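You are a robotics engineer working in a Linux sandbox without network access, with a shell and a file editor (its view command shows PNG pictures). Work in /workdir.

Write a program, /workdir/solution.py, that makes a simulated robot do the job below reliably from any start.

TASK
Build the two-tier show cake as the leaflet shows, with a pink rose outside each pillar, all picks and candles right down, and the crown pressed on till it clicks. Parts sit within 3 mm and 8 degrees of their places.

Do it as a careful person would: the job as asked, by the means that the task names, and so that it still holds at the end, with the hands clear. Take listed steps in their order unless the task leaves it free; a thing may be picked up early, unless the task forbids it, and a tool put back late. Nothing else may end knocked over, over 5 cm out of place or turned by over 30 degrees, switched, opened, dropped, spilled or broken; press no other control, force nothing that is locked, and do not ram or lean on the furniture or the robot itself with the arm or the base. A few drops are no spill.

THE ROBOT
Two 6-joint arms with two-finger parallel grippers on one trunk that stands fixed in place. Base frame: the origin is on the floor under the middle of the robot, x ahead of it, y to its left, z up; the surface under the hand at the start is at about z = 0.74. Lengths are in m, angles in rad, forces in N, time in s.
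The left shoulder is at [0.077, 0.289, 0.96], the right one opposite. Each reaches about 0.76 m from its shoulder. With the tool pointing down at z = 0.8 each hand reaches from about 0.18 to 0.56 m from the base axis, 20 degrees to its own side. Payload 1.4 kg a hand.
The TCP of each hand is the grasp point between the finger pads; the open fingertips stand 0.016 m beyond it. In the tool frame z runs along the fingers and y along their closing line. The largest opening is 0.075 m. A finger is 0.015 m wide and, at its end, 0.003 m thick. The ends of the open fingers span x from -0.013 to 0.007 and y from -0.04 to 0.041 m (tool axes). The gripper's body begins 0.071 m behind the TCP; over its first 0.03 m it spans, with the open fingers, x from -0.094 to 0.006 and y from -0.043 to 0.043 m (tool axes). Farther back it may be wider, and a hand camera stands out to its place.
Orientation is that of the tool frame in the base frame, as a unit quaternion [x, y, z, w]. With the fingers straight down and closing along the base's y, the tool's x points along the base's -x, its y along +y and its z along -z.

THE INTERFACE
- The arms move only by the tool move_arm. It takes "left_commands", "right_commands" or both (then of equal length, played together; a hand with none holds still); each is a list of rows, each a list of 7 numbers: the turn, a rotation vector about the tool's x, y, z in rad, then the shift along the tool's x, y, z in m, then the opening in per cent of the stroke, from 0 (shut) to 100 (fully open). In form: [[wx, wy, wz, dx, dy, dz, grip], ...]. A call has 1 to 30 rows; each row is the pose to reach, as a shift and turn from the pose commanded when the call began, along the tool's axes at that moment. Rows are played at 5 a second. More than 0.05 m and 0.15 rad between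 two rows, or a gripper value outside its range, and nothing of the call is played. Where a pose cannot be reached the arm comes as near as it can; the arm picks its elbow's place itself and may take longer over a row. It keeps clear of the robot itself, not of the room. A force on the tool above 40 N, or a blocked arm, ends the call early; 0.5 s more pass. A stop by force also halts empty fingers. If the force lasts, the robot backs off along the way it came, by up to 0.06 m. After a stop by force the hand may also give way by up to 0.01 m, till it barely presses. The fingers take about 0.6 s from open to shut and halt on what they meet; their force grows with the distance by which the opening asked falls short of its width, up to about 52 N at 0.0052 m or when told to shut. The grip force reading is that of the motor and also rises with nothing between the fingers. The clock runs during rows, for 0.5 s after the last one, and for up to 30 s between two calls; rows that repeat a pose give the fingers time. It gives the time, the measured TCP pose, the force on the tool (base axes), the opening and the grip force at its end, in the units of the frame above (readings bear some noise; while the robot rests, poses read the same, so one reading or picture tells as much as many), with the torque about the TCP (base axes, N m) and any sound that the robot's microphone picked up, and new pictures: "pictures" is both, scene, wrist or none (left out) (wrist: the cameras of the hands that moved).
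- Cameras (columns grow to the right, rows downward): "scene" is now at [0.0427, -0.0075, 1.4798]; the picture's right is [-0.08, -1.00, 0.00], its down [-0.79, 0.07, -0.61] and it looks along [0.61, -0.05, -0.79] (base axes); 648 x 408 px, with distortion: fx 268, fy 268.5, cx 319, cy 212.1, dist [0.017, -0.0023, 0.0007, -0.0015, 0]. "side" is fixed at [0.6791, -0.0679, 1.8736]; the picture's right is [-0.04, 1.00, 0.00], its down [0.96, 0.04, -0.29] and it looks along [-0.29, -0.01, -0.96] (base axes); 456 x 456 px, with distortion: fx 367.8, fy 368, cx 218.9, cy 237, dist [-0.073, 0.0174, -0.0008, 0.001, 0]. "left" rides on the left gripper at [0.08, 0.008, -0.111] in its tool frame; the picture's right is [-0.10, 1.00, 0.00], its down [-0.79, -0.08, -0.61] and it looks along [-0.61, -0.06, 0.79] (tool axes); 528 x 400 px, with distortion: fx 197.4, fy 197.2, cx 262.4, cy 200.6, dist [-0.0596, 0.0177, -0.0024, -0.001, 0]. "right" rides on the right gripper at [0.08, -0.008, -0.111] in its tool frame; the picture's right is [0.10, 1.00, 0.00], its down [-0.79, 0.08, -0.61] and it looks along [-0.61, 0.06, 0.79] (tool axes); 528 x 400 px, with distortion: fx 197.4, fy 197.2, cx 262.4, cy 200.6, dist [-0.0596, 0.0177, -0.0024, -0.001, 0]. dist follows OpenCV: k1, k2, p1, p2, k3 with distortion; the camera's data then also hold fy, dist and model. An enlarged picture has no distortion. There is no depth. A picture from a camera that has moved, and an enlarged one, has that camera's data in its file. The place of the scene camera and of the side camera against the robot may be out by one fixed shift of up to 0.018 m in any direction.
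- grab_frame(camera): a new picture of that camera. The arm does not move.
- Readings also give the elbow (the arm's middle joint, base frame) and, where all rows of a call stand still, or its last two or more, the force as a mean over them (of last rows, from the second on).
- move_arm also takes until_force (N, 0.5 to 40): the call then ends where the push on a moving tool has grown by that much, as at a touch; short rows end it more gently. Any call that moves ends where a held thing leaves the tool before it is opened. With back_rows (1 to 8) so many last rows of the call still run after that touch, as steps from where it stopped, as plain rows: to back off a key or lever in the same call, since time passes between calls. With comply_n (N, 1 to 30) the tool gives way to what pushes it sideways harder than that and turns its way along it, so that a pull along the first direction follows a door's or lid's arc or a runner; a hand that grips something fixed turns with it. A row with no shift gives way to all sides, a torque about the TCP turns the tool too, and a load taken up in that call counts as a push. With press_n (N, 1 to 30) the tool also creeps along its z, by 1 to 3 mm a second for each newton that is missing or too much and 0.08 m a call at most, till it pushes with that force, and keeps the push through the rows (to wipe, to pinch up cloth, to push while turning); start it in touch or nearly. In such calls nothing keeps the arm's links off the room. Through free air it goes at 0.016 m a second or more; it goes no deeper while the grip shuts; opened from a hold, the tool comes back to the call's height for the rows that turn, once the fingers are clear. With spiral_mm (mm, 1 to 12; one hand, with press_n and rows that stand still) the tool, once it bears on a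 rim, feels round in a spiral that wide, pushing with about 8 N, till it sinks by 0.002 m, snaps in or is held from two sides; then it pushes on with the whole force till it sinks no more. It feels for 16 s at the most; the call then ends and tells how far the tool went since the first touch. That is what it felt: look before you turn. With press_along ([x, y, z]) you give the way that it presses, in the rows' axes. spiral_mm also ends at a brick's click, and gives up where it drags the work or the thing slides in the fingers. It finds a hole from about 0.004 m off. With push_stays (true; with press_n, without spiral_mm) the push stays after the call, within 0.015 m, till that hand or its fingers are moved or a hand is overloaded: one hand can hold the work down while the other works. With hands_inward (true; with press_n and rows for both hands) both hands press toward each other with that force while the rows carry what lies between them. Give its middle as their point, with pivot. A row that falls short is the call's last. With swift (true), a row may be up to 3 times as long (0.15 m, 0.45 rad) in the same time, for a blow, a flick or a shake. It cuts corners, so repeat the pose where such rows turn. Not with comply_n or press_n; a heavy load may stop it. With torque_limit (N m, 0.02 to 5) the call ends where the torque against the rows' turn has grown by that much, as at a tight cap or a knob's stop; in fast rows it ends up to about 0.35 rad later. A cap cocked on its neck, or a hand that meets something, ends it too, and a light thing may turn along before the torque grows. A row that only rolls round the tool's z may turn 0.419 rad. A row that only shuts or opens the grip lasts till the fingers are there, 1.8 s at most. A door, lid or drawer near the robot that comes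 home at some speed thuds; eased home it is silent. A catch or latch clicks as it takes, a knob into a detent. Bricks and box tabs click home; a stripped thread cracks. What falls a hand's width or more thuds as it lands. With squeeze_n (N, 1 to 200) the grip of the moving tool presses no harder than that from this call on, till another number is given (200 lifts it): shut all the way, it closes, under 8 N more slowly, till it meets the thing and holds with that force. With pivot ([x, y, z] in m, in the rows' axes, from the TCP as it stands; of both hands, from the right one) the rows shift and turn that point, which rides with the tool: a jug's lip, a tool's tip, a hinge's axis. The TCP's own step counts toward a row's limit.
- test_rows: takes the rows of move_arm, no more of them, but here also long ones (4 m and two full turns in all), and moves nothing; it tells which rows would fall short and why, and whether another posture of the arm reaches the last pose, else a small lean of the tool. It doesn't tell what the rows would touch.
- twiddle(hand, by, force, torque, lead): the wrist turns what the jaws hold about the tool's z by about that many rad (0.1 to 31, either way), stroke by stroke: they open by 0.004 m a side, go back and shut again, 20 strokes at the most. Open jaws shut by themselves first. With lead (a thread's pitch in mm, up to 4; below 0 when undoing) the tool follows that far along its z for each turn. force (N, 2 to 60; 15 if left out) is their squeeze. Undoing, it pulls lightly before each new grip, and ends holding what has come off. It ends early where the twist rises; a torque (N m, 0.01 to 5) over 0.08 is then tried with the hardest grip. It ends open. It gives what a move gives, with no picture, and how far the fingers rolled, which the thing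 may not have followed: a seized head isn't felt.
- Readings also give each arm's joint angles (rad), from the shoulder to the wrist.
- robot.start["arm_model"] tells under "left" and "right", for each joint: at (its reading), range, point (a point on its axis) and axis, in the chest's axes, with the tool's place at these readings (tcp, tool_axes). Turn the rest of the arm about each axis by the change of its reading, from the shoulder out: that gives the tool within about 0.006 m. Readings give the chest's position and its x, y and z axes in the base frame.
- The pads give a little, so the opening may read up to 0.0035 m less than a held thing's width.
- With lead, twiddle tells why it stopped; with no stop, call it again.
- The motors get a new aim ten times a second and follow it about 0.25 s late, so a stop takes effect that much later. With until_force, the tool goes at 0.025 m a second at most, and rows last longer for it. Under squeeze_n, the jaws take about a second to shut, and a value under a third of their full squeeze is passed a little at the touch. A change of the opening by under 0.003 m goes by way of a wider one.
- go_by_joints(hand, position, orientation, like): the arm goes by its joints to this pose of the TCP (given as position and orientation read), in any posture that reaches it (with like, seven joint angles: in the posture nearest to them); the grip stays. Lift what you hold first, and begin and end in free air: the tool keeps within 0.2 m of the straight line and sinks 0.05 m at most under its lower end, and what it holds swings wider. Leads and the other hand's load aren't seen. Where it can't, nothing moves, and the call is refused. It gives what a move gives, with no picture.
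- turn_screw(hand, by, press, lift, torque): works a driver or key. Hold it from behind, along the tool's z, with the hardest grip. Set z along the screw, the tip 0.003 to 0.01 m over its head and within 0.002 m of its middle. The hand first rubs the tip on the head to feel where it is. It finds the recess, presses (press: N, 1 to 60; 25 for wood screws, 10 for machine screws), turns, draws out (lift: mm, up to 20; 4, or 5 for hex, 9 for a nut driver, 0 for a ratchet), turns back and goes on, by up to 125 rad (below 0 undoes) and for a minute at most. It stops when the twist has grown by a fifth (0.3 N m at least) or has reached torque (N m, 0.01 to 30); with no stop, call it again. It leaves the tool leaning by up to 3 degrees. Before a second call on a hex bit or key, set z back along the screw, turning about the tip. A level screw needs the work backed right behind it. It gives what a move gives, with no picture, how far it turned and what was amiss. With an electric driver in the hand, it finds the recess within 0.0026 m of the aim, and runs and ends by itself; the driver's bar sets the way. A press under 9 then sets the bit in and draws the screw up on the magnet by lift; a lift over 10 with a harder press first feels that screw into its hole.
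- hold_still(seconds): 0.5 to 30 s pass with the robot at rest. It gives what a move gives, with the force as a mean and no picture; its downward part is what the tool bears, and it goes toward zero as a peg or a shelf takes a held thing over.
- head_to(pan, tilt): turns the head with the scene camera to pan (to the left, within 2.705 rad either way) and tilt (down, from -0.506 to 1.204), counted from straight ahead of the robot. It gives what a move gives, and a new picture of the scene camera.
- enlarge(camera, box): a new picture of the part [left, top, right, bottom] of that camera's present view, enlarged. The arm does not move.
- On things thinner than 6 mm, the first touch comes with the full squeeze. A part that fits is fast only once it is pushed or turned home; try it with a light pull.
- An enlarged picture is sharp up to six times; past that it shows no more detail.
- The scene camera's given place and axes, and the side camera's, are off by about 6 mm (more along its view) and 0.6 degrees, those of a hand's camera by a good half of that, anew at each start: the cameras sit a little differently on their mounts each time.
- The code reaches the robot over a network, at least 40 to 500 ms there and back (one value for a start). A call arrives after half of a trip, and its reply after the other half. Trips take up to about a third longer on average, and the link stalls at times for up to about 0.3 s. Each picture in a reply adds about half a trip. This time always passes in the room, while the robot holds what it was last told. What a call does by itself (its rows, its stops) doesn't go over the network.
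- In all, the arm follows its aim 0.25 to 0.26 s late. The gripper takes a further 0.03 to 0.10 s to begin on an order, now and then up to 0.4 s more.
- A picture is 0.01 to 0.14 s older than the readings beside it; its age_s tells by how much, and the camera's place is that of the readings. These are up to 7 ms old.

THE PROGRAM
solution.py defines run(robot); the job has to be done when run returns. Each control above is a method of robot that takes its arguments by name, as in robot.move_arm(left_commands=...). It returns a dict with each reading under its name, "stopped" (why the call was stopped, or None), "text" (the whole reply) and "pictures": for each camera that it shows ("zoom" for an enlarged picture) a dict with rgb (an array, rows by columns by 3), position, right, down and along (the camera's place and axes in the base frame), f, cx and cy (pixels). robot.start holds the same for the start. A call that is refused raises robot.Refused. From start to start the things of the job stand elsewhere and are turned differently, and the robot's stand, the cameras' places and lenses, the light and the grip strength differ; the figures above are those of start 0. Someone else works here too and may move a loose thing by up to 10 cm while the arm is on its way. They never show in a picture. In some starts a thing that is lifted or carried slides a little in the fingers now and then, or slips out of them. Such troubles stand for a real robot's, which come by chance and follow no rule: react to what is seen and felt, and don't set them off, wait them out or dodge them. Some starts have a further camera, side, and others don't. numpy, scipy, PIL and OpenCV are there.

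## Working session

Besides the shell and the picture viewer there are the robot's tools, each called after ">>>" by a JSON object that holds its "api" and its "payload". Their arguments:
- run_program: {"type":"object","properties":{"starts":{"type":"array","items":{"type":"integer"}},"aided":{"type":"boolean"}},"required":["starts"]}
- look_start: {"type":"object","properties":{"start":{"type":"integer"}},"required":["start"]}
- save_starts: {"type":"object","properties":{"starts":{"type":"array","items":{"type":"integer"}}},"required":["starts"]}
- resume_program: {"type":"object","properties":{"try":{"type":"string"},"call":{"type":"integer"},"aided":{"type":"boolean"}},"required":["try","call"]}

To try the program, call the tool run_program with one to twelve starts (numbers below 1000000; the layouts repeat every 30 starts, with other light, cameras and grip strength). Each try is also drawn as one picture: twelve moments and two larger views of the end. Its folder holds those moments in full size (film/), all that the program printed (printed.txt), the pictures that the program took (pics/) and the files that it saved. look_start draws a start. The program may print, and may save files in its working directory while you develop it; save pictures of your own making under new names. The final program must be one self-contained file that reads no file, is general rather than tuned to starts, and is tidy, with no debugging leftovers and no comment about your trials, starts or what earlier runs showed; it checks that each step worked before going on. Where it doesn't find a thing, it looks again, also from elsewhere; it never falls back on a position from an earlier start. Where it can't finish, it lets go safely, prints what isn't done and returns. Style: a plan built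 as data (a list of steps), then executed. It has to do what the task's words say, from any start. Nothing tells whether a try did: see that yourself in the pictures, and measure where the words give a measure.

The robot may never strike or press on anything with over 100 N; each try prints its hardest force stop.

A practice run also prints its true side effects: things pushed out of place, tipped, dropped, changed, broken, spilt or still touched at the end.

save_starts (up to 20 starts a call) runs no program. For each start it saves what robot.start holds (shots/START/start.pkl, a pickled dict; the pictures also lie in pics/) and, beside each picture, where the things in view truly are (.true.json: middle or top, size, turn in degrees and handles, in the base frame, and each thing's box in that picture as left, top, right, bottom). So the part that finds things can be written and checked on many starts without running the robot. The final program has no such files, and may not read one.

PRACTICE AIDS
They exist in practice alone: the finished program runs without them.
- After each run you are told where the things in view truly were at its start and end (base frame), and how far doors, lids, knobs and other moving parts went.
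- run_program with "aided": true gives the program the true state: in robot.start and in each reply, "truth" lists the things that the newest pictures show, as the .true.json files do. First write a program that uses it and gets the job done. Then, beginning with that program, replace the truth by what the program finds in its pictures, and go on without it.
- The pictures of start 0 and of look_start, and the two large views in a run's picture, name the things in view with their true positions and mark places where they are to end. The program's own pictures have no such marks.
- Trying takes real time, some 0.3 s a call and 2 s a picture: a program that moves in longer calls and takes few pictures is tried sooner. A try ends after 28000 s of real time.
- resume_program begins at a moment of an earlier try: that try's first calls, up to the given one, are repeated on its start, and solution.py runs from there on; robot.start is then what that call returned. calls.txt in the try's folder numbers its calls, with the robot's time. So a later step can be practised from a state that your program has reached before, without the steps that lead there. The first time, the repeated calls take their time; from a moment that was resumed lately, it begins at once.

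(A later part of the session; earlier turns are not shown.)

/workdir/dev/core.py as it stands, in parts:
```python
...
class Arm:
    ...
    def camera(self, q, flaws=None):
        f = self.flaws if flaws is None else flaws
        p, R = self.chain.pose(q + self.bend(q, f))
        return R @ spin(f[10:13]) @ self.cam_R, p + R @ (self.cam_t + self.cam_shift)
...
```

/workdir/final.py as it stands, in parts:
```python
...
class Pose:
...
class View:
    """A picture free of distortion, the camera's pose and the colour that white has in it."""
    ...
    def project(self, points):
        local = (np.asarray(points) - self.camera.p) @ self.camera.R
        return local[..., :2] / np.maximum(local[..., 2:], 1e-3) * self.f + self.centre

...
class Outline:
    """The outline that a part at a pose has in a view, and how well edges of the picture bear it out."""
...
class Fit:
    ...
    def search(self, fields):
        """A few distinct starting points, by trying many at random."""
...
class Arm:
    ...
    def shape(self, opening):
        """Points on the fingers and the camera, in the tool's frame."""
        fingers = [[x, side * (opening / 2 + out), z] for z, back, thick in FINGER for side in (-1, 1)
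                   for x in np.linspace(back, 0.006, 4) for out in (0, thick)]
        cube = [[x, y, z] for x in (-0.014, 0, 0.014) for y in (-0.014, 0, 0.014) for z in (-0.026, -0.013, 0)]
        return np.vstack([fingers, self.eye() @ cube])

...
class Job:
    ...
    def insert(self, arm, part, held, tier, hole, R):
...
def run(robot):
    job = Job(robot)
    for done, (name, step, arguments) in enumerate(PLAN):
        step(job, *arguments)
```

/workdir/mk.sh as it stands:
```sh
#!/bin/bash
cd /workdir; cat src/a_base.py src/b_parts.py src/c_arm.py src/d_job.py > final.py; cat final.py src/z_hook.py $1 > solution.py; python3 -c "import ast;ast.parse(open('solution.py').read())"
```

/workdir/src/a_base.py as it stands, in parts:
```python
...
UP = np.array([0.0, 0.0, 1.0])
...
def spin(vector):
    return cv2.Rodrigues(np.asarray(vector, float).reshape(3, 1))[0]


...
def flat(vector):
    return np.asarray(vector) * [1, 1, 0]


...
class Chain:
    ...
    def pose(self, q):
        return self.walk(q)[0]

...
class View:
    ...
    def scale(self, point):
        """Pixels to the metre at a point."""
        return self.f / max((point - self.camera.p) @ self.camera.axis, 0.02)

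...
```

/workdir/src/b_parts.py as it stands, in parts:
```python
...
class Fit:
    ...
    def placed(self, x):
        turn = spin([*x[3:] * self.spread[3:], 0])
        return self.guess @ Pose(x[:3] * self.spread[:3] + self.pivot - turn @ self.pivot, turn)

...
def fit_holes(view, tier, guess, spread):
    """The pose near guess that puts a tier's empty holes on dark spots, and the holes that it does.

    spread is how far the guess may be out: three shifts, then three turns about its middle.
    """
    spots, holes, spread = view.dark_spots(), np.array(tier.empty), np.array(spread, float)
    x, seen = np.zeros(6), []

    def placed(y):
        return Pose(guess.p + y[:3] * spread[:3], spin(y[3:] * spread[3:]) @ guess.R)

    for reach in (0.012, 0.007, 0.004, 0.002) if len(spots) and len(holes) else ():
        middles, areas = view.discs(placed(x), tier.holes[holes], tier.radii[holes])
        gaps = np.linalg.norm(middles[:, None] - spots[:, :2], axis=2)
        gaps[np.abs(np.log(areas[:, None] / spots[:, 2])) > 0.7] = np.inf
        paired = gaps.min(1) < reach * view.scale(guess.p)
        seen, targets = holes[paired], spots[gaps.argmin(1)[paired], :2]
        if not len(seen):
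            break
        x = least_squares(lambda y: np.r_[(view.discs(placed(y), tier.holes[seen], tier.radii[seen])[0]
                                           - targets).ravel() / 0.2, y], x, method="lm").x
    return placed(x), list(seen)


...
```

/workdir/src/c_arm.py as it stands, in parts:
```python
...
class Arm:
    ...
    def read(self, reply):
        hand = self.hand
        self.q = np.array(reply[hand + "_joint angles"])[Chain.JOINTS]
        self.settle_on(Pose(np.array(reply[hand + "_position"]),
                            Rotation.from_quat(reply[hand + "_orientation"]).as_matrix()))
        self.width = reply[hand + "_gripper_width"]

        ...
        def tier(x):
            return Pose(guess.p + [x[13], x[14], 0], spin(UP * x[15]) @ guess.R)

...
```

```bash
cd /workdir; cat src/d_job.py; cat src/z_hook.py
```

```text
# ---------------------------------------------------------------- the job

RISE = 0.045        # a part is measured from this far above the place where it is taken
HOVER = 0.010       # gap under a pick's tip while it is lined up with its hole
PLAY = 0.016        # how much wider than a part the fingers open


def clearance(points, columns):
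    """The least gap between points and upright columns (x, y, top, radius)."""
    if not len(columns):
        return 1.0
    beside = apart(points[:, None], columns[:, :3]) - columns[:, 3]
    return np.maximum(beside, points[:, None, 2] - columns[:, 2]).min()


def gripping(part, foot, R):
    """The tool's pose that takes a part standing at foot."""
    return Pose(foot + UP * part.hold - R @ GRIP, R)


def upright(foot, tool):
    """The pose of a standing part, with its x axis pointing away from the hand."""
    return Pose(foot, spin(UP * (heading(tool.R[:, 1]) - np.pi / 2)))


class Job:
    def __init__(self, robot):
        self.robot = robot
        self.arms = {hand: Arm(robot, hand) for hand in ("left", "right")}
        self.lower = Tier("lower tier", np.vstack([ring(0.042, 3), ring(0.085, 9)]), [0.0059] * 3 + [0.0044] * 9,
                          2 * np.pi / 3, 0.105, TABLE + 0.066)
        self.upper = Tier("upper tier", ring(0.04, 6), [0.0034] * 6, np.pi / 3, 0.058, POST.stored)
        self.stock = {part: [] for part in (PILLAR, PINK, YELLOW, CANDLE, CROWN)}
        self.head = None

    # ---- what stands where

    def columns(self, beside=None):
        """All that stands up, but for what stands at one place, as rows of x, y, top and radius."""
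        things = [(foot, part) for part, feet in self.stock.items() for foot in feet]
        tiers = [tier for tier in (self.lower, self.upper) if tier.pose]
        things += [(tier.seat(hole, part), part) for tier in tiers for hole, part in tier.parts.items()]
        things += [(self.upper.pose.p, POST)] if self.upper.pose else []
        rows = [[*foot + UP * part.length, part.radius] for foot, part in things
                if beside is None or apart(foot, beside) > 0.015 or abs(foot[2] - beside[2]) > 0.04]
        return np.array(rows + [[*tier.pose.p, tier.radius] for tier in tiers]).reshape(-1, 4)

    def ceiling(self, start, end, below):
        """The height at which the tool passes from start to end with something reaching so far below it."""
        columns, way = self.columns(), np.linspace(start, end, 20)
        near = (apart(way[:, None], columns[:, :3]) - columns[:, 3]).min(0) < 0.11
        return np.max(columns[near, 2], initial=RACK_FLOOR + PILLAR.length) + below + 0.018

    def fly(self, arm, pose, below=0.02):
        arm.travel(pose, self.ceiling(arm.goal.p, pose.p, below))

    def park(self, arm):
        arm.travel(Pose(np.array([0.2, 0.43 * arm.side, 1.0]), facing(0, 0)), 1.0)

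    # ---- looking

    def head_views(self, places, radius):
        for place in places:
            box = self.head.box(np.array([*place[:2], TABLE + 0.05]) + ring(radius, 8), 0)
            yield View.of(self.robot.enlarge(camera="scene", box=box)["pictures"]["zoom"], self.head.white)

    def whiteness(self, view, tier):
        colour = np.median(view.sample(view.rgb, tier.pose @ ring(tier.radius * 0.55, 40)), 0) + 1.0
        return colour / colour.mean()

    def survey(self):
        """Clears the head's view and finds the tiers and the parts roughly."""
        for arm in self.arms.values():
            self.park(arm)
        for pan, tilt in ((0.0, 1.0), (0.15, 0.9), (-0.15, 1.1)):
            self.head = View.of(self.robot.head_to(pan=pan, tilt=tilt)["pictures"]["scene"])
            views = list(self.head_views([(0.47, y) for y in (0, 0.28, -0.28)], 0.2))
            for view in views:
                for tier in (self.lower, self.upper):
                    for pose in match_pattern(view, tier)[:1]:
                        pose, seen = fit_holes(view, tier, pose, [0.01, 0.01, 0.001, 0.02, 0.02, 0.1])
                        if len(seen) >= len(tier.holes) - 1 and not tier.pose:
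                            tier.pose = Pose(pose.p, spin(UP * pose.yaw))
                            self.head = replace(self.head, white=self.whiteness(view, tier))
            if self.lower.pose and self.upper.pose:
                break
        else:
            raise Trouble("the tiers are not to be seen")
        for view in views:
            self.take_stock(replace(view, white=self.head.white), (PINK, YELLOW, CANDLE, CROWN))

    def take_stock(self, view, parts):
        """Adds the parts that a view shows standing in a rack."""
        wood = view.colour("wood")
        for part in parts:
            for foot in spot_parts(view, part, part.stored):
                ground = view.sample(wood, foot + UP * part.pick + ring(part.radius + 0.008, 24)).mean()
                known = [place for feet in self.stock.values() for place in feet]
                if ground < 0.25 or min(apart(foot, place) for place in known + [foot + 1]) < 0.025:
                    continue
                guess = upright(foot, Pose(foot, facing(heading(foot - view.camera.p), 0)))
                fit = Fit(view, part, guess, [0.005, 0.004, 0.0005, 0.01, 0.01], part.pick)
                if fit.share > 0.5:
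                    self.stock[part].append(fit.pose.p)

    def calibrate(self, hand):
        """Looks at the lower tier's holes from many postures, and at the fingertips."""
        arm, tier, sightings, tips = self.arms[hand], self.lower, [], False
        self.park(self.arms["left" if hand == "right" else "right"])
        arm.opening = STROKE
        for back, up, aside, yaw, lean in ((0.12, 0.10, 0, 0, 10), (0.085, 0.055, 0, 0, 18), (0.085, 0.06, 0, 0.6, 22),
                                           (0.085, 0.06, 0, -0.6, 22), (0.0, 0.07, 0, 0, 45), (0.04, 0.13, 0, 0, 35),
                                           (0.22, 0.09, 0, 0, 30), (0.10, 0.11, 0.4, 0, 38), (0.22, 0.11, 0.4, 0, 25)):
            place = tier.pose.p - back * arm.outward(tier.pose.p) + UP * up
            pose = Pose(place, facing(arm.azimuth(place) + yaw, np.radians(lean)))
            pose = arm.above(pose.turned(spin(UP * aside * arm.side), arm.chain.points[0]), 0)
            arm.travel(pose, self.ceiling(arm.goal.p, pose.p, 0.03))
            view = arm.look(tier.around(), pad=10 if sightings else 40)
            for pose in match_pattern(view, tier)[:1]:
                turn = wrap(pose.yaw - tier.pose.yaw, tier.period)
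                pose, seen = fit_holes(view, tier, Pose(pose.p, spin(UP * turn) @ tier.pose.R), [0.02] * 3 + [0.1] * 3)
                if len(seen) >= 6:
                    sightings.append((arm.q, view.camera.inverse() @ pose))
                    if len(sightings) == 1:
                        arm.lens = replace(arm.lens, white=self.whiteness(view, replace_pose(tier, pose)))
            tips = tips or (back < 0.1 and arm.find_fingertips())
            if sightings:
                pose, misfit = arm.calibrate(sightings, tier.pose)
        tier.pose = pose
        print(hand, "calibrated", len(sightings), tips, misfit.round(1), np.degrees(arm.flaws[:6]).round(2), (arm.flaws[6:10]*1e3).round(2), arm.lens_shift, pose.p)

    def inspect_rack(self, hand, parts):
        """Finds the parts in a rack afresh with a hand's camera."""
        arm = self.arms[hand]
        middle = np.mean([foot for part in parts for foot in self.stock[part]], 0)
        for part in parts:
            self.stock[part] = []
        for shift in (0.0, 0.06):
            place = flat(middle + (shift - 0.02) * arm.outward(middle)) + UP * 0.95
            self.fly(arm, arm.above(Pose(place, facing(arm.azimuth(place), 0.1)), 0))
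            self.take_stock(arm.look(middle + UP * 0.04 + ring(0.13, 8) + shift * arm.outward(middle)), parts)
        print({p.name: np.round(f, 4)[:, :2].tolist() if f else f for p, f in self.stock.items()})

    def check_tier(self, arm, tier):
        """Confirms in a picture that a tier is where it was, and corrects its pose by the holes."""
        view = arm.look(tier.around())
        pose, seen = fit_holes(view, tier, tier.pose, [0.003, 0.003, 0.0003, 0.002, 0.002, 0.015])
        print("   tier", seen, len(tier.empty), ((pose.p - tier.pose.p) * 1e3).round(1))
        if not seen:
            raise Trouble("the %s is not where it was" % tier.name)
        tier.pose = Pose(flat(pose.p) + UP * tier.level, spin(UP * pose.yaw) @ spin(-UP * tier.pose.yaw) @ tier.pose.R)

    # ---- planning

    def stances(self, arm, part, foot, lean, rise):
        """Costs and tool axes for working on a part at foot, the best first."""
        columns, shape, options = self.columns(beside=foot), arm.shape(part.width + PLAY), []
        target = foot + UP * part.pick
        for yaw in np.radians(np.arange(-60, 61, 10)):
            tool = gripping(part, foot, facing(arm.azimuth(foot) + yaw, lean))
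            gap = clearance(tool @ shape, columns)
            sight = min(clearance(np.linspace(target, tool @ arm.eye().p + UP * lift, 30)[4:], columns[columns[:, 3] < 0.03])
                        for lift in (0, rise))
            if gap > 0.001:
                cost = (yaw / 0.7) ** 2 + (max(0, 0.009 - gap) / 0.003) ** 2 + min(max(0, 0.012 - sight) / 0.003, 5)
                options.append((cost, tool))
        for cost, tool in sorted(options, key=lambda option: option[0]):
            if arm.reaches(tool) and arm.reaches(tool + UP * rise):
                yield cost, tool

    def plan(self, arm, part, source, seat):
        """Tool poses that take a part at source and hold it at its seat with the same lean."""
        rise, options = part.pick + HOVER + 0.012, []
        for lean in np.radians(np.arange(24, 53, 4)):
            ends = next(self.stances(arm, part, seat, lean, rise), None)
            starts = list(islice(self.stances(arm, part, source, lean, RISE), 8)) if ends else []
            options += [(cost + ends[0] + ((lean - 0.5) / 0.2) ** 2, tool, ends[1]) for cost, tool in starts]
        for cost, take, put in sorted(options, key=lambda option: option[0]):
            if arm.allows(take + UP * RISE, take):
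                print("   plan", round(cost, 1), np.degrees([np.pi - take.tilt, wrap(heading(take.axis) - arm.azimuth(source)), wrap(heading(put.axis) - arm.azimuth(seat))]).round())
                return take, put
        raise Trouble("there is no way to reach the %s and its place" % part.name)

    # ---- handling

    def measure(self, arm, part, guess, spread, low, also=()):
        view = arm.look(np.vstack([guess @ part.hull(low), *also]), pad=12)
        return Fit(view, part, guess, spread, low)

    def take(self, arm, part, foot, R):
        """Takes a part that stands near foot and lifts it clear. Returns its pose in the tool's frame."""
        arm.opening = part.width + PLAY
        self.fly(arm, gripping(part, foot, R) + UP * RISE)
        fit = self.measure(arm, part, upright(foot, arm.tool), [0.005, 0.005, 0.0003, 0.01, 0.01], part.pick)
        print("   above", round(fit.share, 2), fit.pose.p, ((fit.pose.p - foot) * 1e3).round(1))
        if fit.share < 0.45:
            raise Trouble("the %s is not where it was" % part.name)
        foot = flat(fit.pose.p) + UP * foot[2]
        arm.steer(gripping(part, foot, R) + UP * 0.02, step=0.01)
        arm.steer(gripping(part, foot, R), step=0.01)
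        for last in (False, False, False, True):
            fit = self.measure(arm, part, upright(foot, arm.tool), [0.001, 0.002, 0.0007, 0.01, 0.01], part.pick)
            error = (gripping(part, fit.pose.p, R).p - arm.tool.p) @ fit.pose.R
            print("   at", round(fit.share, 2), ((fit.pose.p - foot) @ fit.pose.R * 1e3).round(1), "err", (error * 1e3).round(1))
            if fit.share < 0.4:
                raise Trouble("the %s is not between the fingers" % part.name)
            foot = flat(fit.pose.p) + UP * foot[2]
            if last or (np.abs(error) < [0.002, 0.0008, 0.002]).all():
                break
            arm.steer(gripping(part, foot, R), hop=0.01)
        held = arm.tool.inverse() @ upright(foot, arm.tool)
        arm.set_fingers(0, squeeze_n=part.squeeze)
        self.check_grip(arm, part)
        arm.go(arm.goal + UP * (part.pick + 0.02), step=0.008)
        self.check_grip(arm, part)
        return Pose(held.p * [1, 0, 1], held.R)

    def check_grip(self, arm, part):
        if not part.width - 0.005 < arm.width < part.width + 0.003:
            raise Trouble("the %s is not in the fingers" % part.name)

    def line_up(self, arm, part, held, tier, hole):
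        """Brings the held part upright, with its tip just over the hole. Returns its pose in the tool's frame."""
        for attempt in range(5):
            mouth = tier.pose @ tier.holes[hole]
            fit = self.measure(arm, part, arm.tool @ held, [0.0015, 0.0007, 0.0007, 0.035, 0.035], 0,
                               also=[mouth + ring(0.012, 8)])
            pose, seen = fit_holes(fit.view, tier, tier.pose, [0.003, 0.003, 0.0002, 0.001, 0.001, 0.01])
            mouth = pose @ tier.holes[hole]
            error = mouth + UP * HOVER - fit.pose.p
            d = (arm.tool @ held).inverse() @ fit.pose
            print("   hover", round(fit.share, 2), hole in seen, "moved", (d.p * 1e3).round(1), np.degrees(unspin(d.R)[:2]).round(1), "tilt", np.degrees(fit.pose.tilt).round(1), "err", (error @ fit.pose.R * 1e3).round(1))
            if fit.share < 0.4:
                raise Trouble("the %s is not to be seen in the fingers" % part.name)
            held = arm.tool.inverse() @ fit.pose
            if apart(error, 0) < 0.001 + 0.0002 * attempt and fit.pose.tilt < 0.05 + 0.01 * attempt:
                break
            target = arm.tool.turned(swing(fit.pose.axis, UP), fit.pose.p) + error
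            if fit.pose.tilt < 0.035 or not arm.reaches(target + UP * 0.01):
                target = arm.tool + error
            arm.steer(target, hop=0.01)
        return held, mouth

    def insert(self, arm, part, held, tier, hole, R):
        def height():
            return (arm.tool @ held).p[2] - tier.level

        def hovering():
            foot = tier.pose @ tier.holes[hole] + UP * HOVER
            return Pose(foot - R @ held.p, R)

        over = self.ceiling(arm.goal.p, hovering().p, part.hold)
        arm.travel(arm.above(hovering(), max(over, hovering().p[2] + 0.015)), over)
        self.check_grip(arm, part)
        self.check_tier(arm, tier)
        arm.go(arm.above(hovering(), hovering().p[2] + 0.012), hovering() + -0.002 * UP, step=0.012)
        for _ in range(4):
            held, mouth = self.line_up(arm, part, held, tier, hole)
            start = arm.goal
            arm.steer(arm.tool + -UP * (height() + 0.009), step=0.004)
            print("   tip at", round(height() * 1e3, 1))
            if height() < -0.005:
                arm.steer(arm.tool + -UP * (height() + part.pick + 0.003), step=0.005)
                print("   tip at", round(height() * 1e3, 1), "off", (((arm.tool @ held).p - mouth) @ (arm.tool @ held).R * 1e3).round(1))
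                if height() < 0.006 - part.pick:
                    break
            arm.go(start + UP * 0.012, start, step=0.008)
        else:
            raise Trouble("the %s does not go into its hole" % part.name)
        arm.set_fingers(part.width + PLAY)
        tier.parts[hole] = part
        seat = mouth - UP * part.pick
        fit = self.measure(arm, part, upright(seat, arm.tool), [0.0007, 0.0015, 0.003, 0.02, 0.02], part.pick)
        print("   seated", round(fit.share, 2), ((fit.pose.p - seat) @ fit.pose.R * 1e3).round(1))
        arm.go(arm.goal + UP * 0.04, step=0.012)

    def set_parts(self, hand, part, tier, holes):
        arm, tier = self.arms[hand], getattr(self, tier)
        base = arm.chain.points[0]
        for hole in sorted(holes, key=lambda hole: -apart(tier.seat(hole, part), base)):
            self.stock[part].sort(key=lambda foot: apart(foot, base))
            foot = self.stock[part][-1]
            print(part.name, hole, foot, "t", self.robot.now)
            take, put = self.plan(arm, part, foot, tier.seat(hole, part))
            held = self.take(arm, part, foot, take.R)
            self.stock[part].pop()
            self.insert(arm, part, held, tier, hole, put.R)


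def replace_pose(tier, pose):
    import copy
    tier = copy.copy(tier)
    tier.pose = pose
    return tier


PLAN = [
    ("look over the table", Job.survey, ()),
    ("calibrate the right arm", Job.calibrate, ("right",)),
    ("find the candles", Job.inspect_rack, ("right", (CANDLE, CROWN))),
    ("calibrate the left arm", Job.calibrate, ("left",)),
    ("find the roses", Job.inspect_rack, ("left", (PINK, YELLOW, PILLAR))),
    ("pillars", Job.set_parts, ("left", PILLAR, "lower", (0, 1, 2))),
    ("pink roses", Job.set_parts, ("left", PINK, "lower", (3, 6, 9))),
    ("yellow roses", Job.set_parts, ("left", YELLOW, "lower", (4, 5, 7, 8, 10, 11))),
]


def run(robot):
    job = Job(robot)
    for done, (name, step, arguments) in enumerate(PLAN):
        step(job, *arguments)


# ======== development hook (not part of the final program)
import pickle as _pk, traceback as _tb, sys as _sys, time as _time
np.set_printoptions(precision=4, suppress=True, linewidth=200)
_LOG = []
class _Robot:
    def __init__(s, r): s.r = r; s.start = r.start; s.Refused = r.Refused; s.now = 0; s.n = 0; s.truth = None
    def __getattr__(s, k):
        f = getattr(s.r, k)
        def g(**kw):
            r = f(**kw); s.n += 1; s.now = r.get('time', s.now) or s.now; s.truth = r.get('truth', s.truth)
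            extra = [l for l in r['text'].split('\n') if not l.startswith(('left_', 'right_', 'chest', 'head', 'time', 'left joints', 'right joints'))]
            if k == 'move_arm':
                _LOG.append(dict(tag='move', n=s.n, kw=kw, r={a: b for a, b in r.items() if a != 'pictures'}))
                if extra or r['stopped']: print('   !!', s.n, s.now, r['stopped'], extra)
            if k == 'test_rows' and 'fall short' in r['text']: print('   test', r['text'][:150].replace('\n', ' '))
            if k == 'enlarge' and kw['camera'] == 'scene':
                _LOG.append(dict(tag='scene', n=s.n, view=_pack(View.of(r['pictures']['zoom'])), truth=r.get('truth')))
            return r
        return g
def _pack(v): return dict(png=cv2.imencode('.jpg', v.rgb, [cv2.IMWRITE_JPEG_QUALITY, 97, cv2.IMWRITE_JPEG_SAMPLING_FACTOR, cv2.IMWRITE_JPEG_SAMPLING_FACTOR_444])[1], f=v.f, c=v.centre, p=v.camera.p, R=v.camera.R, white=v.white)
_look = Arm.look
def _look2(s, *a, **k):
    v = _look(s, *a, **k); f = _sys._getframe(1); tag = f.f_code.co_name
    if tag == 'measure': tag = f.f_back.f_code.co_name
    _LOG.append(dict(tag=tag, n=s.robot.n, hand=s.hand, view=_pack(v), tool=(s.tool.p, s.tool.R), q=s.q, width=s.width, truth=s.robot.truth, fits=[]))
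    return v
Arm.look = _look2
_fit = Fit.__init__
def _fit2(s, view, part, guess, spread, low=-1.0):
    _fit(s, view, part, guess, spread, low)
    for e in _LOG[::-1]:
        if 'view' in e and np.array_equal(e['view']['c'], view.centre):
            e.setdefault('fits', []).append(dict(part=part.name, guess=(guess.p, guess.R), spread=spread, low=low, pose=(s.pose.p, s.pose.R), share=s.share)); e['view']['white'] = view.white; break
Fit.__init__ = _fit2
_run = run
def run(robot):
    r = _Robot(robot); t0 = _time.process_time()
    try: _run(r)
    except Exception: print(_tb.format_exc()[-1500:])
    finally:
        _pk.dump(_LOG, open('log.pkl', 'wb')); print('cpu', round(_time.process_time() - t0))
        print('\n'.join(['.'] * 0))
```

```bash
cd /workdir; cat tmp/show.py; cat runs/014_start0/printed.txt | head -60; ls runs/014_start0; cat shots/0/*/*scene*true.json 2>/dev/null | head -5; ls shots/0 shots/0/*
```

```text
import sys,pickle,re
from PIL import Image, ImageDraw
def sheet(out,items,cols,scale=1.0):
    ims=[]
    for lab,a in items:
        i=Image.fromarray(a); i=i.resize((int(i.width*scale),int(i.height*scale)),Image.LANCZOS)
        ImageDraw.Draw(i).text((2,2),lab,fill=(255,255,0)); ims.append(i)
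    w=max(i.width for i in ims);h=max(i.height for i in ims)
    W=Image.new('RGB',(w*cols,h*((len(ims)+cols-1)//cols)))
    for k,i in enumerate(ims): W.paste(i,((k%cols)*w,(k//cols)*h))
    W.save(out)
if __name__=='__main__':
    L=pickle.load(open(sys.argv[1],'rb'));pat=sys.argv[2];cols=int(sys.argv[3]);sc=float(sys.argv[4])
    it=[(f"{k} {e['tag']}",e['pic']['rgb'][::-1,::-1].copy()) for k,e in enumerate(L) if 'pic' in e and re.search(pat,e['tag'])]
    if len(sys.argv)>5: it=it[int(sys.argv[5]):int(sys.argv[6])]
    sheet('tmp/a.png',it,cols,sc)
right calibrated 9 True [1.2 0.9 1.1 0.9 1.6 0.6 1.7 1.5 1.7] [ 0.47 -1.4  -1.08  2.2   0.92  1.61] [1.55 1.66 3.45 0.22] [0.0042 0.0005 0.0031] [ 0.4843 -0.006   0.8117]
{'pillar': [], 'pink rose': [[0.4699, 0.3475], [0.4124, 0.3396], [0.3544, 0.3312]], 'yellow rose': [[0.4867, 0.231], [0.4292, 0.2229], [0.371, 0.2146], [0.478, 0.2892], [0.4203, 0.281], [0.3627, 0.2729]], 'candle': [[0.3484, -0.3516], [0.3561, -0.307], [0.3635, -0.2624], [0.3976, -0.3598], [0.4051, -0.315], [0.4122, -0.2704]], 'crown': []}
left calibrated 9 True [1.3 0.5 0.7 0.6 1.5 1.1 2.1 2.  1.7] [-0.5  -0.99 -0.94  2.27 -1.89 -0.65] [1.48 0.76 2.74 0.12] [0.0004 0.0015 0.0003] [ 0.4836 -0.0127  0.8117]
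{'pillar': [[0.5297, 0.3437], [0.5375, 0.2849], [0.545, 0.2266]], 'pink rose': [[0.3559, 0.3193], [0.4143, 0.3273], [0.4728, 0.3355]], 'yellow rose': [[0.3637, 0.2604], [0.3718, 0.2019], [0.4224, 0.2686], [0.4301, 0.2106], [0.4803, 0.277], [0.4883, 0.2187]], 'candle': [[0.3484, -0.3516], [0.3561, -0.307], [0.3635, -0.2624], [0.3976, -0.3598], [0.4051, -0.315], [0.4122, -0.2704]], 'crown': []}
pillar 1 [0.545  0.2266 0.748 ] t 95.6
   plan 0.1 [ 28. -10.   0.]
   above 0.54 [0.5462 0.2243 0.7485] [ 1.1 -2.3  0.5]
   at 0.69 [-0.7  0.6  2.5] err [-1.5  0.8  2. ]
   at 0.7 [-0.6  0.6  2.5] err [0.  0.6 3.9]
   at 0.72 [0.6 0.3 2.7] err [1.6 0.9 4.5]
   at 0.75 [-0.5  0.3  2.9] err [-2.1  0.3  1.7]
   tier [np.int64(0), np.int64(1), np.int64(3), np.int64(4), np.int64(5), np.int64(6), np.int64(7)] 12 [-1.2  0.4 -0.6]
   hover 0.34 False moved [ 5.5 -0.8  0.9] [-0.1 -2.5] tilt 1.9 err [-1.1  1.5 10.2]
Traceback (most recent call last):
  File "solution.py", line 1059, in run
    try: _run(r)
         ~~~~^^^
  File "solution.py", line 1019, in run
    step(job, *arguments)
    ~~~~^^^^^^^^^^^^^^^^^
  File "solution.py", line 994, in set_parts
    self.insert(arm, part, held, tier, hole, put.R)
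    ~~~~~~~~~~~^^^^^^^^^^^^^^^^^^^^^^^^^^^^^^^^^^^^
  File "solution.py", line 965, in insert
    held, mouth = self.line_up(arm, part, held, tier, hole)
                  ~~~~~~~~~~~~^^^^^^^^^^^^^^^^^^^^^^^^^^^^^
  File "solution.py", line 941, in line_up
    raise Trouble("the %s is not to be seen in the fingers" % part.name)
<run_path>.Trouble: the pillar is not to be seen in the fingers

cpu 14

calls.txt
film
film.png
log.pkl
pics
printed.txt
solution.py
{"time_s": 0.0, "things": [{"name": "lower cake tier", "centre": [0.486, -0.009, 0.773], "size": [0.25, 0.25, 0.066], "yaw": -91.0, "tilt": 0, "foot_top_z": [0.74, 0.806], "box": [267, 206, 345, 282]}, {"name": "pink sugar rose", "centre": [0.358, 0.32, 0.774], "size": [0.03, 0.03, 0.052], "yaw": -82.0, "tilt": 0, "foot_top_z": [0.748, 0.8], "box": [175, 280, 189, 293]}, {"name": "yellow sugar rose", "centre": [0.367, 0.262, 0.774], "size": [0.03, 0.03, 0.052], "yaw": -82.0, "tilt": 0, "foot_top_z": [0.748, 0.799], "box": [199, 276, 212, 288]}, {"name": "yellow sugar rose", "centre": [0.375, 0.205, 0.774], "size": [0.03, 0.03, 0.052], "yaw": -82.0, "tilt": 0, "foot_top_z": [0.748, 0.8], "box": [221, 271, 234, 283]}, {"name": "pink sugar rose", "centre": [0.416, 0.328, 0.774], "size": [0.03, 0.03, 0.052], "yaw": -82.0, "tilt": 0, "foot_top_z": [0.748, 0.799], "box": [177, 261, 190, 273]}, {"name": "yellow sugar rose", "centre": [0.424, 0.27, 0.774], "size": [0.03, 0.03, 0.052], "yaw": -82.0, "tilt": 0, "foot_top_z": [0.748, 0.799], "box": [199, 257, 212, 267]}, {"name": "yellow sugar rose", "centre": [0.432, 0.213, 0.774], "size": [0.03, 0.03, 0.052], "yaw": -82.0, "tilt": 0, "foot_top_z": [0.748, 0.799], "box": [228, 252, 233, 263]}, {"name": "pink sugar rose", "centre": [0.473, 0.336, 0.774], "size": [0.03, 0.03, 0.052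], "yaw": -82.0, "tilt": 0, "foot_top_z": [0.748, 0.799], "box": [179, 244, 192, 255]}, {"name": "yellow sugar rose", "centre": [0.481, 0.279, 0.774], "size": [0.03, 0.03, 0.052], "yaw": -82.0, "tilt": 0, "foot_top_z": [0.748, 0.799]}, {"name": "yellow sugar rose", "centre": [0.49, 0.221, 0.774], "size": [0.03, 0.03, 0.052], "yaw": -82.0, "tilt": 0, "foot_top_z": [0.748, 0.799]}, {"name": "cake pillar", "centre": [0.531, 0.344, 0.785], "size": [0.022, 0.022, 0.074], "yaw": -82.0, "tilt": 0, "foot_top_z": [0.748, 0.822], "box": [179, 223, 192, 238]}, {"name": "cake pillar", "centre": [0.539, 0.287, 0.785], "size": [0.022, 0.022, 0.074], "yaw": -82.0, "tilt": 0, "foot_top_z": [0.748, 0.822], "box": [200, 220, 208, 230]}, {"name": "cake pillar", "centre": [0.547, 0.229, 0.785], "size": [0.022, 0.022, 0.074], "yaw": -82.0, "tilt": 0, "foot_top_z": [0.748, 0.822]}, {"name": "upper cake tier", "centre": [0.51, -0.355, 0.804], "size": [0.132, 0.132, 0.112], "yaw": -100.0, "tilt": 0, "foot_top_z": [0.748, 0.86], "box": [391, 206, 435, 245]}, {"name": "blue cake candle", "centre": [0.364, -0.263, 0.778], "size": [0.016, 0.016, 0.061], "yaw": -100.0, "tilt": 0, "foot_top_z": [0.748, 0.809], "box": [394, 261, 403, 272]}, {"name": "blue cake candle", "centre": [0.357, -0.307, 0.778], "size": [0.016, 0.016, 0.061], "yaw": -100.0, "tilt": 0, "foot_top_z": [0.748, 0.809], "box": [410, 263, 419, 274]}]}shots/0/start.pkl

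shots/0:
pics
start.pkl

shots/0/pics:
000_left.json
000_left.png
000_left.true.json
000_right.json
000_right.png
000_right.true.json
000_scene.json
000_scene.png
000_scene.true.json
000_side.json
000_side.png
000_side.true.json
```

View /workdir/start0/pics/000_scene.png

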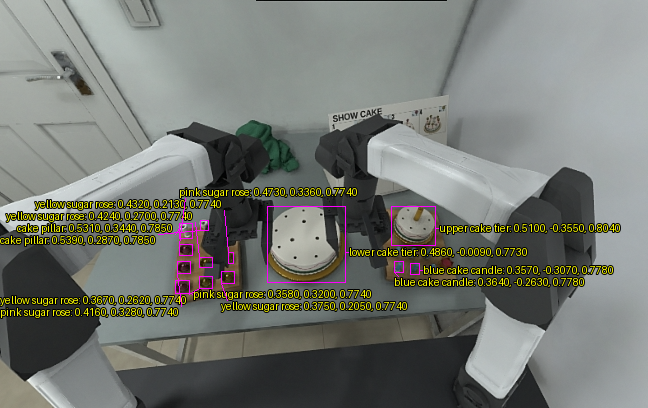

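```bash
cd /workdir; cat > tmp/v.py <<'EOF'
"""usage: v.py run pattern cols size [from to]  -> tmp/a.png"""
import sys, pickle, re, glob, numpy as np, cv2
sys.path.insert(0, '/workdir')
from PIL import Image, ImageDraw
import final as F
np.set_printoptions(precision=4, suppress=True, linewidth=200)
PARTS = {p.name: p for p in vars(F).values() if isinstance(p, F.Part)}
def load(run):
    if not run.endswith('.pkl'): run = sorted(glob.glob('/workdir/runs/%s*/log.pkl' % run))[0]
    return pickle.load(open(run, 'rb'))
def view(e):
    v = e['view']
    return F.View(cv2.imdecode(v['png'], 1), v['f'], v['c'], F.Pose(v['p'], v['R']), v['white'])
def draw(v, part, pose, low, img, col, k=1.0):
    o = F.Outline(v, part, pose, low)
    for x, y in (v.project(pose @ o.points) + .5) * k:
        if 0 <= x < img.shape[1] and 0 <= y < img.shape[0]: img[int(y), int(x)] = col
def tile(e, size, marks=True, gain=True):
    v = view(e); k = size / max(v.rgb.shape[:2])
    img = cv2.resize(v.rgb, None, fx=k, fy=k, interpolation=cv2.INTER_AREA if k < 1 else cv2.INTER_CUBIC)
    if gain: img = np.clip(img * (235 / np.percentile(img, 99.5)), 0, 255).astype(np.uint8)
    lab = ''
    for f in e.get('fits', []) if marks else []:
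        if f['part'] in PARTS:
            draw(v, PARTS[f['part']], F.Pose(*f['guess']), f['low'], img, (0, 120, 255), k)
            draw(v, PARTS[f['part']], F.Pose(*f['pose']), f['low'], img, (0, 255, 0), k)
        lab += ' %.2f' % f['share']
    if e['tag'] != 'scene': img = img[::-1, ::-1].copy()
    return lab, img
def sheet(items, cols, out='/workdir/tmp/a.png'):
    ims = []
    for lab, a in items:
        i = Image.fromarray(a); d = ImageDraw.Draw(i); d.rectangle((0, 0, 6 * len(lab) + 3, 12), fill=0); d.text((2, 1), lab, fill=(255, 255, 0)); ims.append(i)
    rows = [ims[k:k + cols] for k in range(0, len(ims), cols)]
    W = Image.new('RGB', (max(sum(i.width + 2 for i in r) for r in rows), sum(max(i.height for i in r) + 2 for r in rows)))
    y = 0
    for r in rows:
        x = 0
        for i in r: W.paste(i, (x, y)); x += i.width + 2
        y += max(i.height for i in r) + 2
    W.save(out)
if __name__ == '__main__':
    a = [x for x in sys.argv if not x.startswith('--')]
    L = load(a[1]); es = [e for e in L if 'view' in e and (re.search(a[2], e['tag']) or str(e['n']) in a[2].split(','))]
    if len(a) > 5: es = es[int(a[5]):int(a[6]) if len(a) > 6 else None]
    items = []
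    for e in es:
        lab, img = tile(e, int(a[4]), '--raw' not in sys.argv)
        items.append(('%d %s%s' % (e['n'], e['tag'], lab), img))
    sheet(items, int(a[3])); print(len(items))
EOF
python3 tmp/v.py 014 'scene|inspect' 3 500
```

```text
7
```

View /workdir/tmp/a.png

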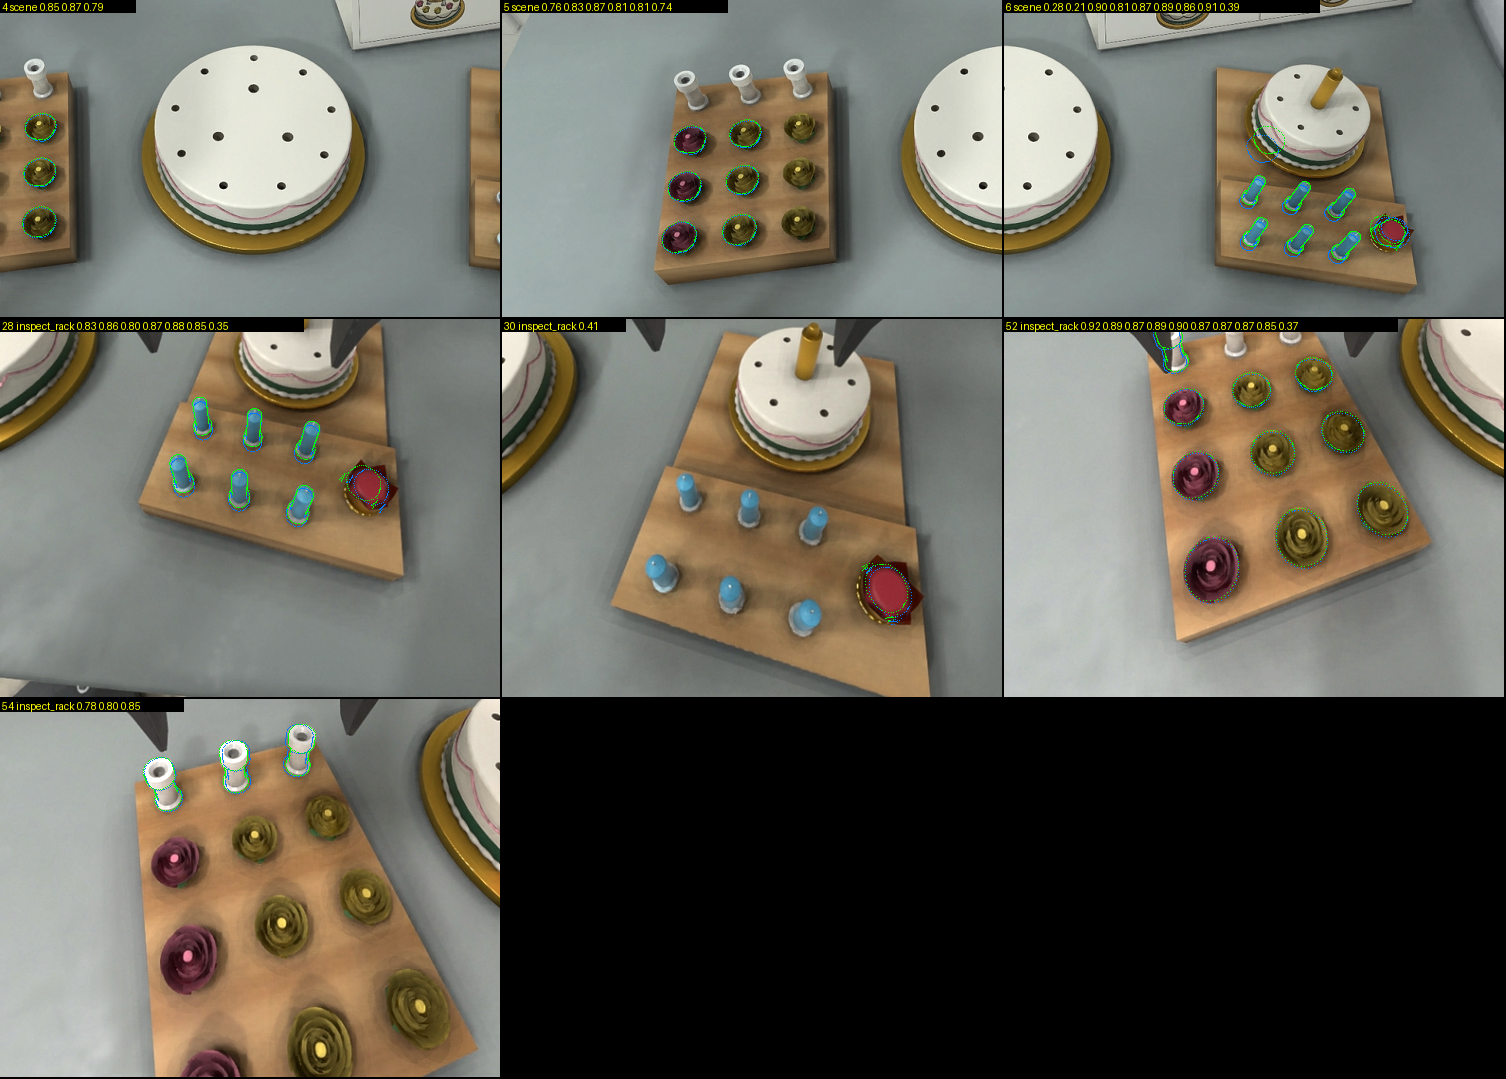

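```bash
cd /workdir; cat > tmp/c.py <<'EOF'
import sys; sys.path.insert(0,'/workdir/tmp')
from v import *
L=load('014'); items=[]
for e in L:
    if 'view' in e and e['n'] in (6,28,30):
        v=view(e); f=e['fits'][-1]; c=v.project(np.array(f['pose'][0])+[0,0,.015]); r=int(v.scale(f['pose'][0])*.03)
        x,y=c.astype(int); im=v.rgb[max(0,y-r):y+r,max(0,x-r):x+r]
        im=cv2.resize(im,(480,480),interpolation=cv2.INTER_CUBIC); im=(255*(im/255)**.6).astype(np.uint8)
        items.append((str(e['n']),im if e['n']==6 else im[::-1,::-1].copy())); print(v.rgb.shape, r, v.camera.p, f['pose'][0])
sheet(items,3)
EOF
python3 tmp/c.py; python3 - <<'EOF'
import pickle
for r in ('008_start0','009_start0','010_start0','011_start0','012_start0','013_start0'):
    try:
        L=pickle.load(open('/workdir/runs/%s/log.pkl'%r,'rb'))
        print(r,[e['tag'] for e in L if 'pic' in e][:70])
    except Exception as ex: print(r,ex)
EOF
```

```text
(411, 648, 3) 37 [ 0.0367 -0.      1.4728] [ 0.3622 -0.3985  0.766 ]
(399, 528, 3) 40 [ 0.2644 -0.3119  1.0485] [ 0.3667 -0.3984  0.766 ]
(399, 528, 3) 48 [ 0.3248 -0.3137  1.049 ] [ 0.364  -0.4012  0.766 ]
008_start0 ['cal', 'cal', 'tips', 'cal', 'cal', 'cal', 'above', 'at', 'closed', 'lifted', 'hover', 'in', 'in', 'in', 'in', 'released']
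009_start0 ['cal', 'cal', 'tips', 'cal', 'cal', 'cal', 'cal', 'cal', 'tips', 'cal', 'cal', 'cal', 'above', 'at', 'lifted']
010_start0 ['cal', 'cal', 'tips', 'cal', 'cal', 'cal', 'cal', 'cal', 'tips', 'cal', 'cal', 'cal', 'above', 'at', 'lifted', 'hover', 'in', 'released', 'above', 'at', 'lifted', 'hover', 'in', 'released', 'uabove', 'uat', 'ulift', 'under', 'uhigh', 'uwide', 'scene']
011_start0 []
012_start0 []
013_start0 ['cal', 'cal', 'tips', 'cal', 'cal', 'cal', 'rack', 'close', 'close', 'close', 'cal', 'cal', 'tips', 'cal', 'cal', 'cal', 'pabove', 'pat', 'plift', 'phover', 'pdone', 'pabove', 'pat', 'plift', 'phover', 'pdone', 'pabove', 'pat', 'plift', 'phover', 'pdone', 'pillars', 'uabove', 'uat', 'under', 'uhigh', 'under', 'uhigh']
```

View /workdir/tmp/a.png

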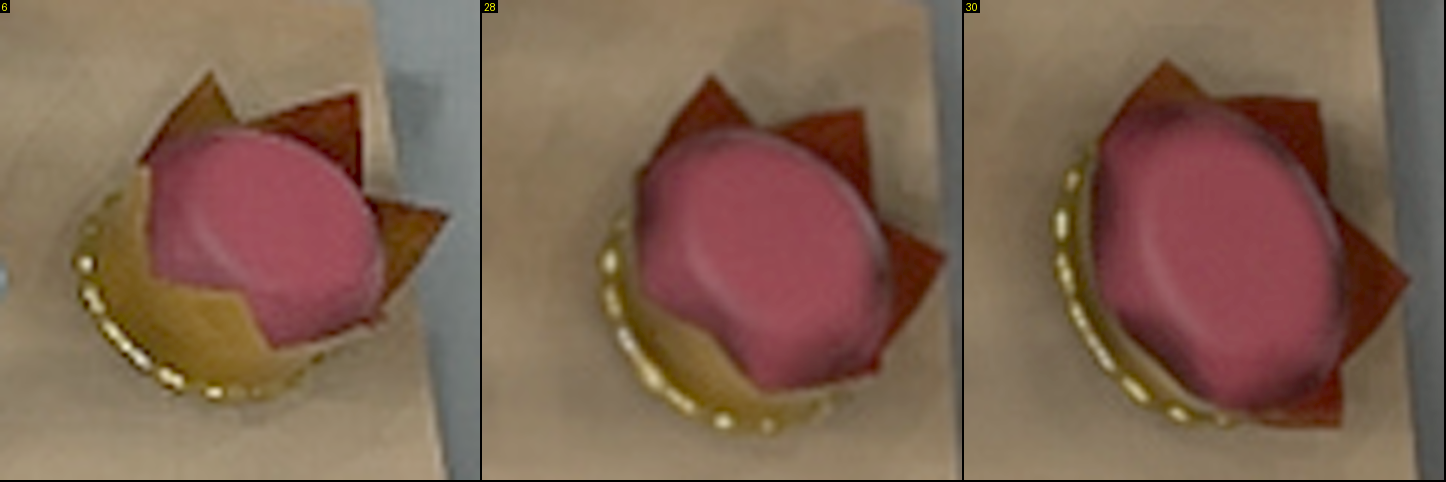

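```bash
cd /workdir; python3 - <<'EOF'
import re
s=open('src/d_job.py').read()
s=s.replace("tier.pose = Pose(pose.p, spin(UP * pose.yaw))\n                            self.head","tier.pose = Pose(flat(pose.p) + UP * tier.level, spin(UP * pose.yaw))\n                            self.head")
open('src/d_job.py','w').write(s)
s=open('src/b_parts.py').read()
s=s.replace("return placed(x), list(seen)","return placed(x), [int(hole) for hole in seen]")
open('src/b_parts.py','w').write(s)
EOF
./mk.sh; sed -n 1,200p runs/014_start0/calls.txt | cut -c1-150 | sed -n 50,70p
```

```text
50 88.5 s enlarge
51 91.9 s move_arm
52 92.0 s enlarge
53 95.6 s move_arm
54 95.7 s enlarge
55 96.7 s test_rows
56 100.2 s move_arm
57 100.3 s enlarge
58 102.0 s move_arm
59 103.4 s move_arm
60 103.5 s enlarge
61 104.9 s move_arm
62 105.0 s enlarge
63 106.5 s move_arm
64 106.6 s enlarge
65 108.1 s move_arm
66 108.2 s enlarge
67 110.8 s move_arm
68 112.9 s move_arm
69 116.3 s move_arm
70 116.4 s enlarge
```

>>> {"api": "run_program", "payload": {"starts": [0], "aided": true}}

```text
start 0: the program ran to its end; ended at 535 s after 374 calls; force stops 0; side effects: none; picture: runs/015_start0/film.png
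truly, at the start (base frame, m): lower cake tier middle [0.486, -0.009, 0.773], turned -91.0 degrees; pink sugar rose middle [0.358, 0.32, 0.774], turned -82.0 degrees; yellow sugar rose middle [0.367, 0.262, 0.774], turned -82.0 degrees; yellow sugar rose middle [0.375, 0.205, 0.774], turned -82.0 degrees; pink sugar rose middle [0.416, 0.328, 0.774], turned -82.0 degrees; yellow sugar rose middle [0.424, 0.27, 0.774], turned -82.0 degrees; yellow sugar rose middle [0.432, 0.213, 0.774], turned -82.0 degrees; pink sugar rose middle [0.473, 0.336, 0.774], turned -82.0 degrees; yellow sugar rose middle [0.481, 0.279, 0.774], turned -82.0 degrees; yellow sugar rose middle [0.49, 0.221, 0.774], turned -82.0 degrees; cake pillar middle [0.531, 0.344, 0.785], turned -82.0 degrees; cake pillar middle [0.539, 0.287, 0.785], turned -82.0 degrees; cake pillar middle [0.547, 0.229, 0.785], turned -82.0 degrees; upper cake tier middle [0.51, -0.355, 0.804], turned -100.0 degrees; blue cake candle middle [0.364, -0.263, 0.778], turned -100.0 degrees; blue cake candle middle [0.357, -0.307, 0.778], turned -100.0 degrees
truly, at the end (base frame, m): lower cake tier middle [0.486, -0.009, 0.773], turned -91.0 degrees; pink sugar rose middle [0.445, 0.065, 0.804], turned -118.0 degrees; yellow sugar rose middle [0.407, 0.021, 0.804], turned -114.0 degrees; yellow sugar rose middle [0.406, -0.037, 0.804], turned -110.0 degrees; pink sugar rose middle [0.443, -0.083, 0.804], turned -141.0 degrees; yellow sugar rose middle [0.502, 0.074, 0.804], turned -85.0 degrees; yellow sugar rose middle [0.553, 0.044, 0.804], turned -87.0 degrees; pink sugar rose middle [0.572, -0.01, 0.804], turned -79.0 degrees; yellow sugar rose middle [0.5, -0.093, 0.804], turned -141.0 degrees; yellow sugar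 rose middle [0.55, -0.065, 0.804], turned -148.0 degrees; cake pillar middle [0.466, 0.027, 0.815], turned -102.0 degrees; cake pillar middle [0.465, -0.046, 0.815], turned -112.0 degrees; cake pillar middle [0.529, -0.01, 0.815], turned -97.0 degrees; upper cake tier middle [0.51, -0.355, 0.804], turned -100.0 degrees; blue cake candle middle [0.364, -0.263, 0.778], turned -100.0 degrees; blue cake candle middle [0.357, -0.307, 0.778], turned -100.0 degrees
] tilt 1.8 err [1.8 0.7 3.3]
   hover 0.73 True moved [-0.7  0.1  0.2] [0.  0.5] tilt 2.0 err [-0.4  0.5 -2.9]
   tip at -7.8
   tip at -28.3 off [  1.4  -1.5 -28.2]
   seated 0.9 [ 0.4 -0.2 -0. ]
yellow rose 11 [0.4197 0.2696 0.7478] t 427.3
   plan 2.7 [ 28. -20.   0.]
   above 0.9 [0.4199 0.268  0.7478] [ 0.1 -1.6 -0. ]
   at 0.91 [ 0.6 -1.3  0.2] err [ 0.  -1.6  0.9]
   at 0.93 [ 0.3 -0.4  0. ] err [1.7 0.4 0.8]
   tier [4, 5, 11] 3 [ 0.2  0.7 -0.7]
   hover 0.78 True moved [-1.1 -0.3 -0.1] [0.2 0.9] tilt 0.8 err [ 0.1  0.6 -1.4]
   tip at -8.6
   tip at -27.9 off [  1.4  -2.  -27.9]
   seated 0.78 [ 0.3 -0.3  0.2]
yellow rose 5 [0.3707 0.2044 0.7478] t 455.2
   plan 2.4 [28.  0.  0.]
   above 0.9 [0.3717 0.2025 0.7479] [ 1.  -1.9  0.1]
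   at 0.94 [ 0.2 -1.6  0.6] err [ 1.1 -1.8  2.9]
   at 0.93 [0.1 0.1 0.6] err [-0.9 -0.  -1.5]
   tier [4, 5] 2 [ 0.2 -0.9  0.5]
   hover 0.66 True moved [-0.   0.1  1.4] [0.8 2.1] tilt 2.3 err [ 1.  -2.1 -1.7]
   hover 0.78 True moved [-2.   0.1  0.8] [-0.3  1.5] tilt 1.9 err [2.8 0.9 2.8]
   hover 0.71 True moved [-0.6  0.2  0.4] [0.5 0.1] tilt 1.5 err [-1.5  0.6 -3.5]
   hover 0.73 True moved [-0.5  0.   0.3] [0.2 0.2] tilt 2.1 err [ 3.  -0.1  2. ]
   hover 0.72 True moved [-0.1 -0.   0.1] [-0.2 -0.3] tilt 0.1 err [-0.   0.5  0. ]
   tip at 2.5
   hover 0.72 True moved [ 0.   0.1 -0. ] [ 0.4 -0. ] tilt 0.5 err [-1.6 -0.  -1.9]
   hover 0.73 True moved [-0.3 -0.1  0.1] [-0.2  0.1] tilt 0.2 err [ 0.9 -0.2  0.8]
   tip at 2.3
   hover 0.72 True moved [-1.3  0.1  0.1] [-0.   1.2] tilt 0.8 err [ 1.5 -0.6 -1.3]
   hover 0.74 True moved [-0.2  0.   0.1] [-0.   0.3] tilt 1.0 err [ 0.  -0.6 -0.1]
   tip at -10.2
   tip at -24.7 off [ -2.7  -1.1 -24.8]
   seated 0.95 [-0.1  0.1  1.3]
yellow rose 4 [0.3627 0.2614 0.7479] t 500.2
   plan 2.4 [28.  0.  0.]
   above 0.92 [0.3631 0.2603 0.7479] [ 0.3 -1.1  0.1]
   at 0.89 [-0.1 -1.   0.8] err [ 0.  -1.2  0.9]
   at 0.89 [-0.  -0.6  0.8] err [-0.6 -0.4  0.7]
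   tier [4] 1 [ 0.2 -0.1  0. ]
   hover 0.68 True moved [ 1.2 -0.5  1.8] [0.5 1.4] tilt 1.5 err [-2.1 -1.1 -2.3]
   hover 0.68 True moved [-1.2  0.3  0.4] [0.7 1.7] tilt 3.6 err [ 2.6 -1.3  1.7]
   hover 0.6 True moved [ 0.4 -0.4  0.2] [-0.4 -0.4] tilt 0.6 err [0.3 1.6 0. ]
   hover 0.56 True moved [-0.  -0.1  0.1] [-0.2 -0.2] tilt 1.1 err [-1.8  1.5 -1.8]
   hover 0.6 True moved [-1.   0.4  0.1] [0.8 0.9] tilt 0.5 err [ 0.9 -0.6  0.4]
   tip at -7.9
   tip at -26.0 off [ -0.2  -1.4 -26. ]
   seated 0.9 [-0.2 -0.4  1.4]
cpu 39
```

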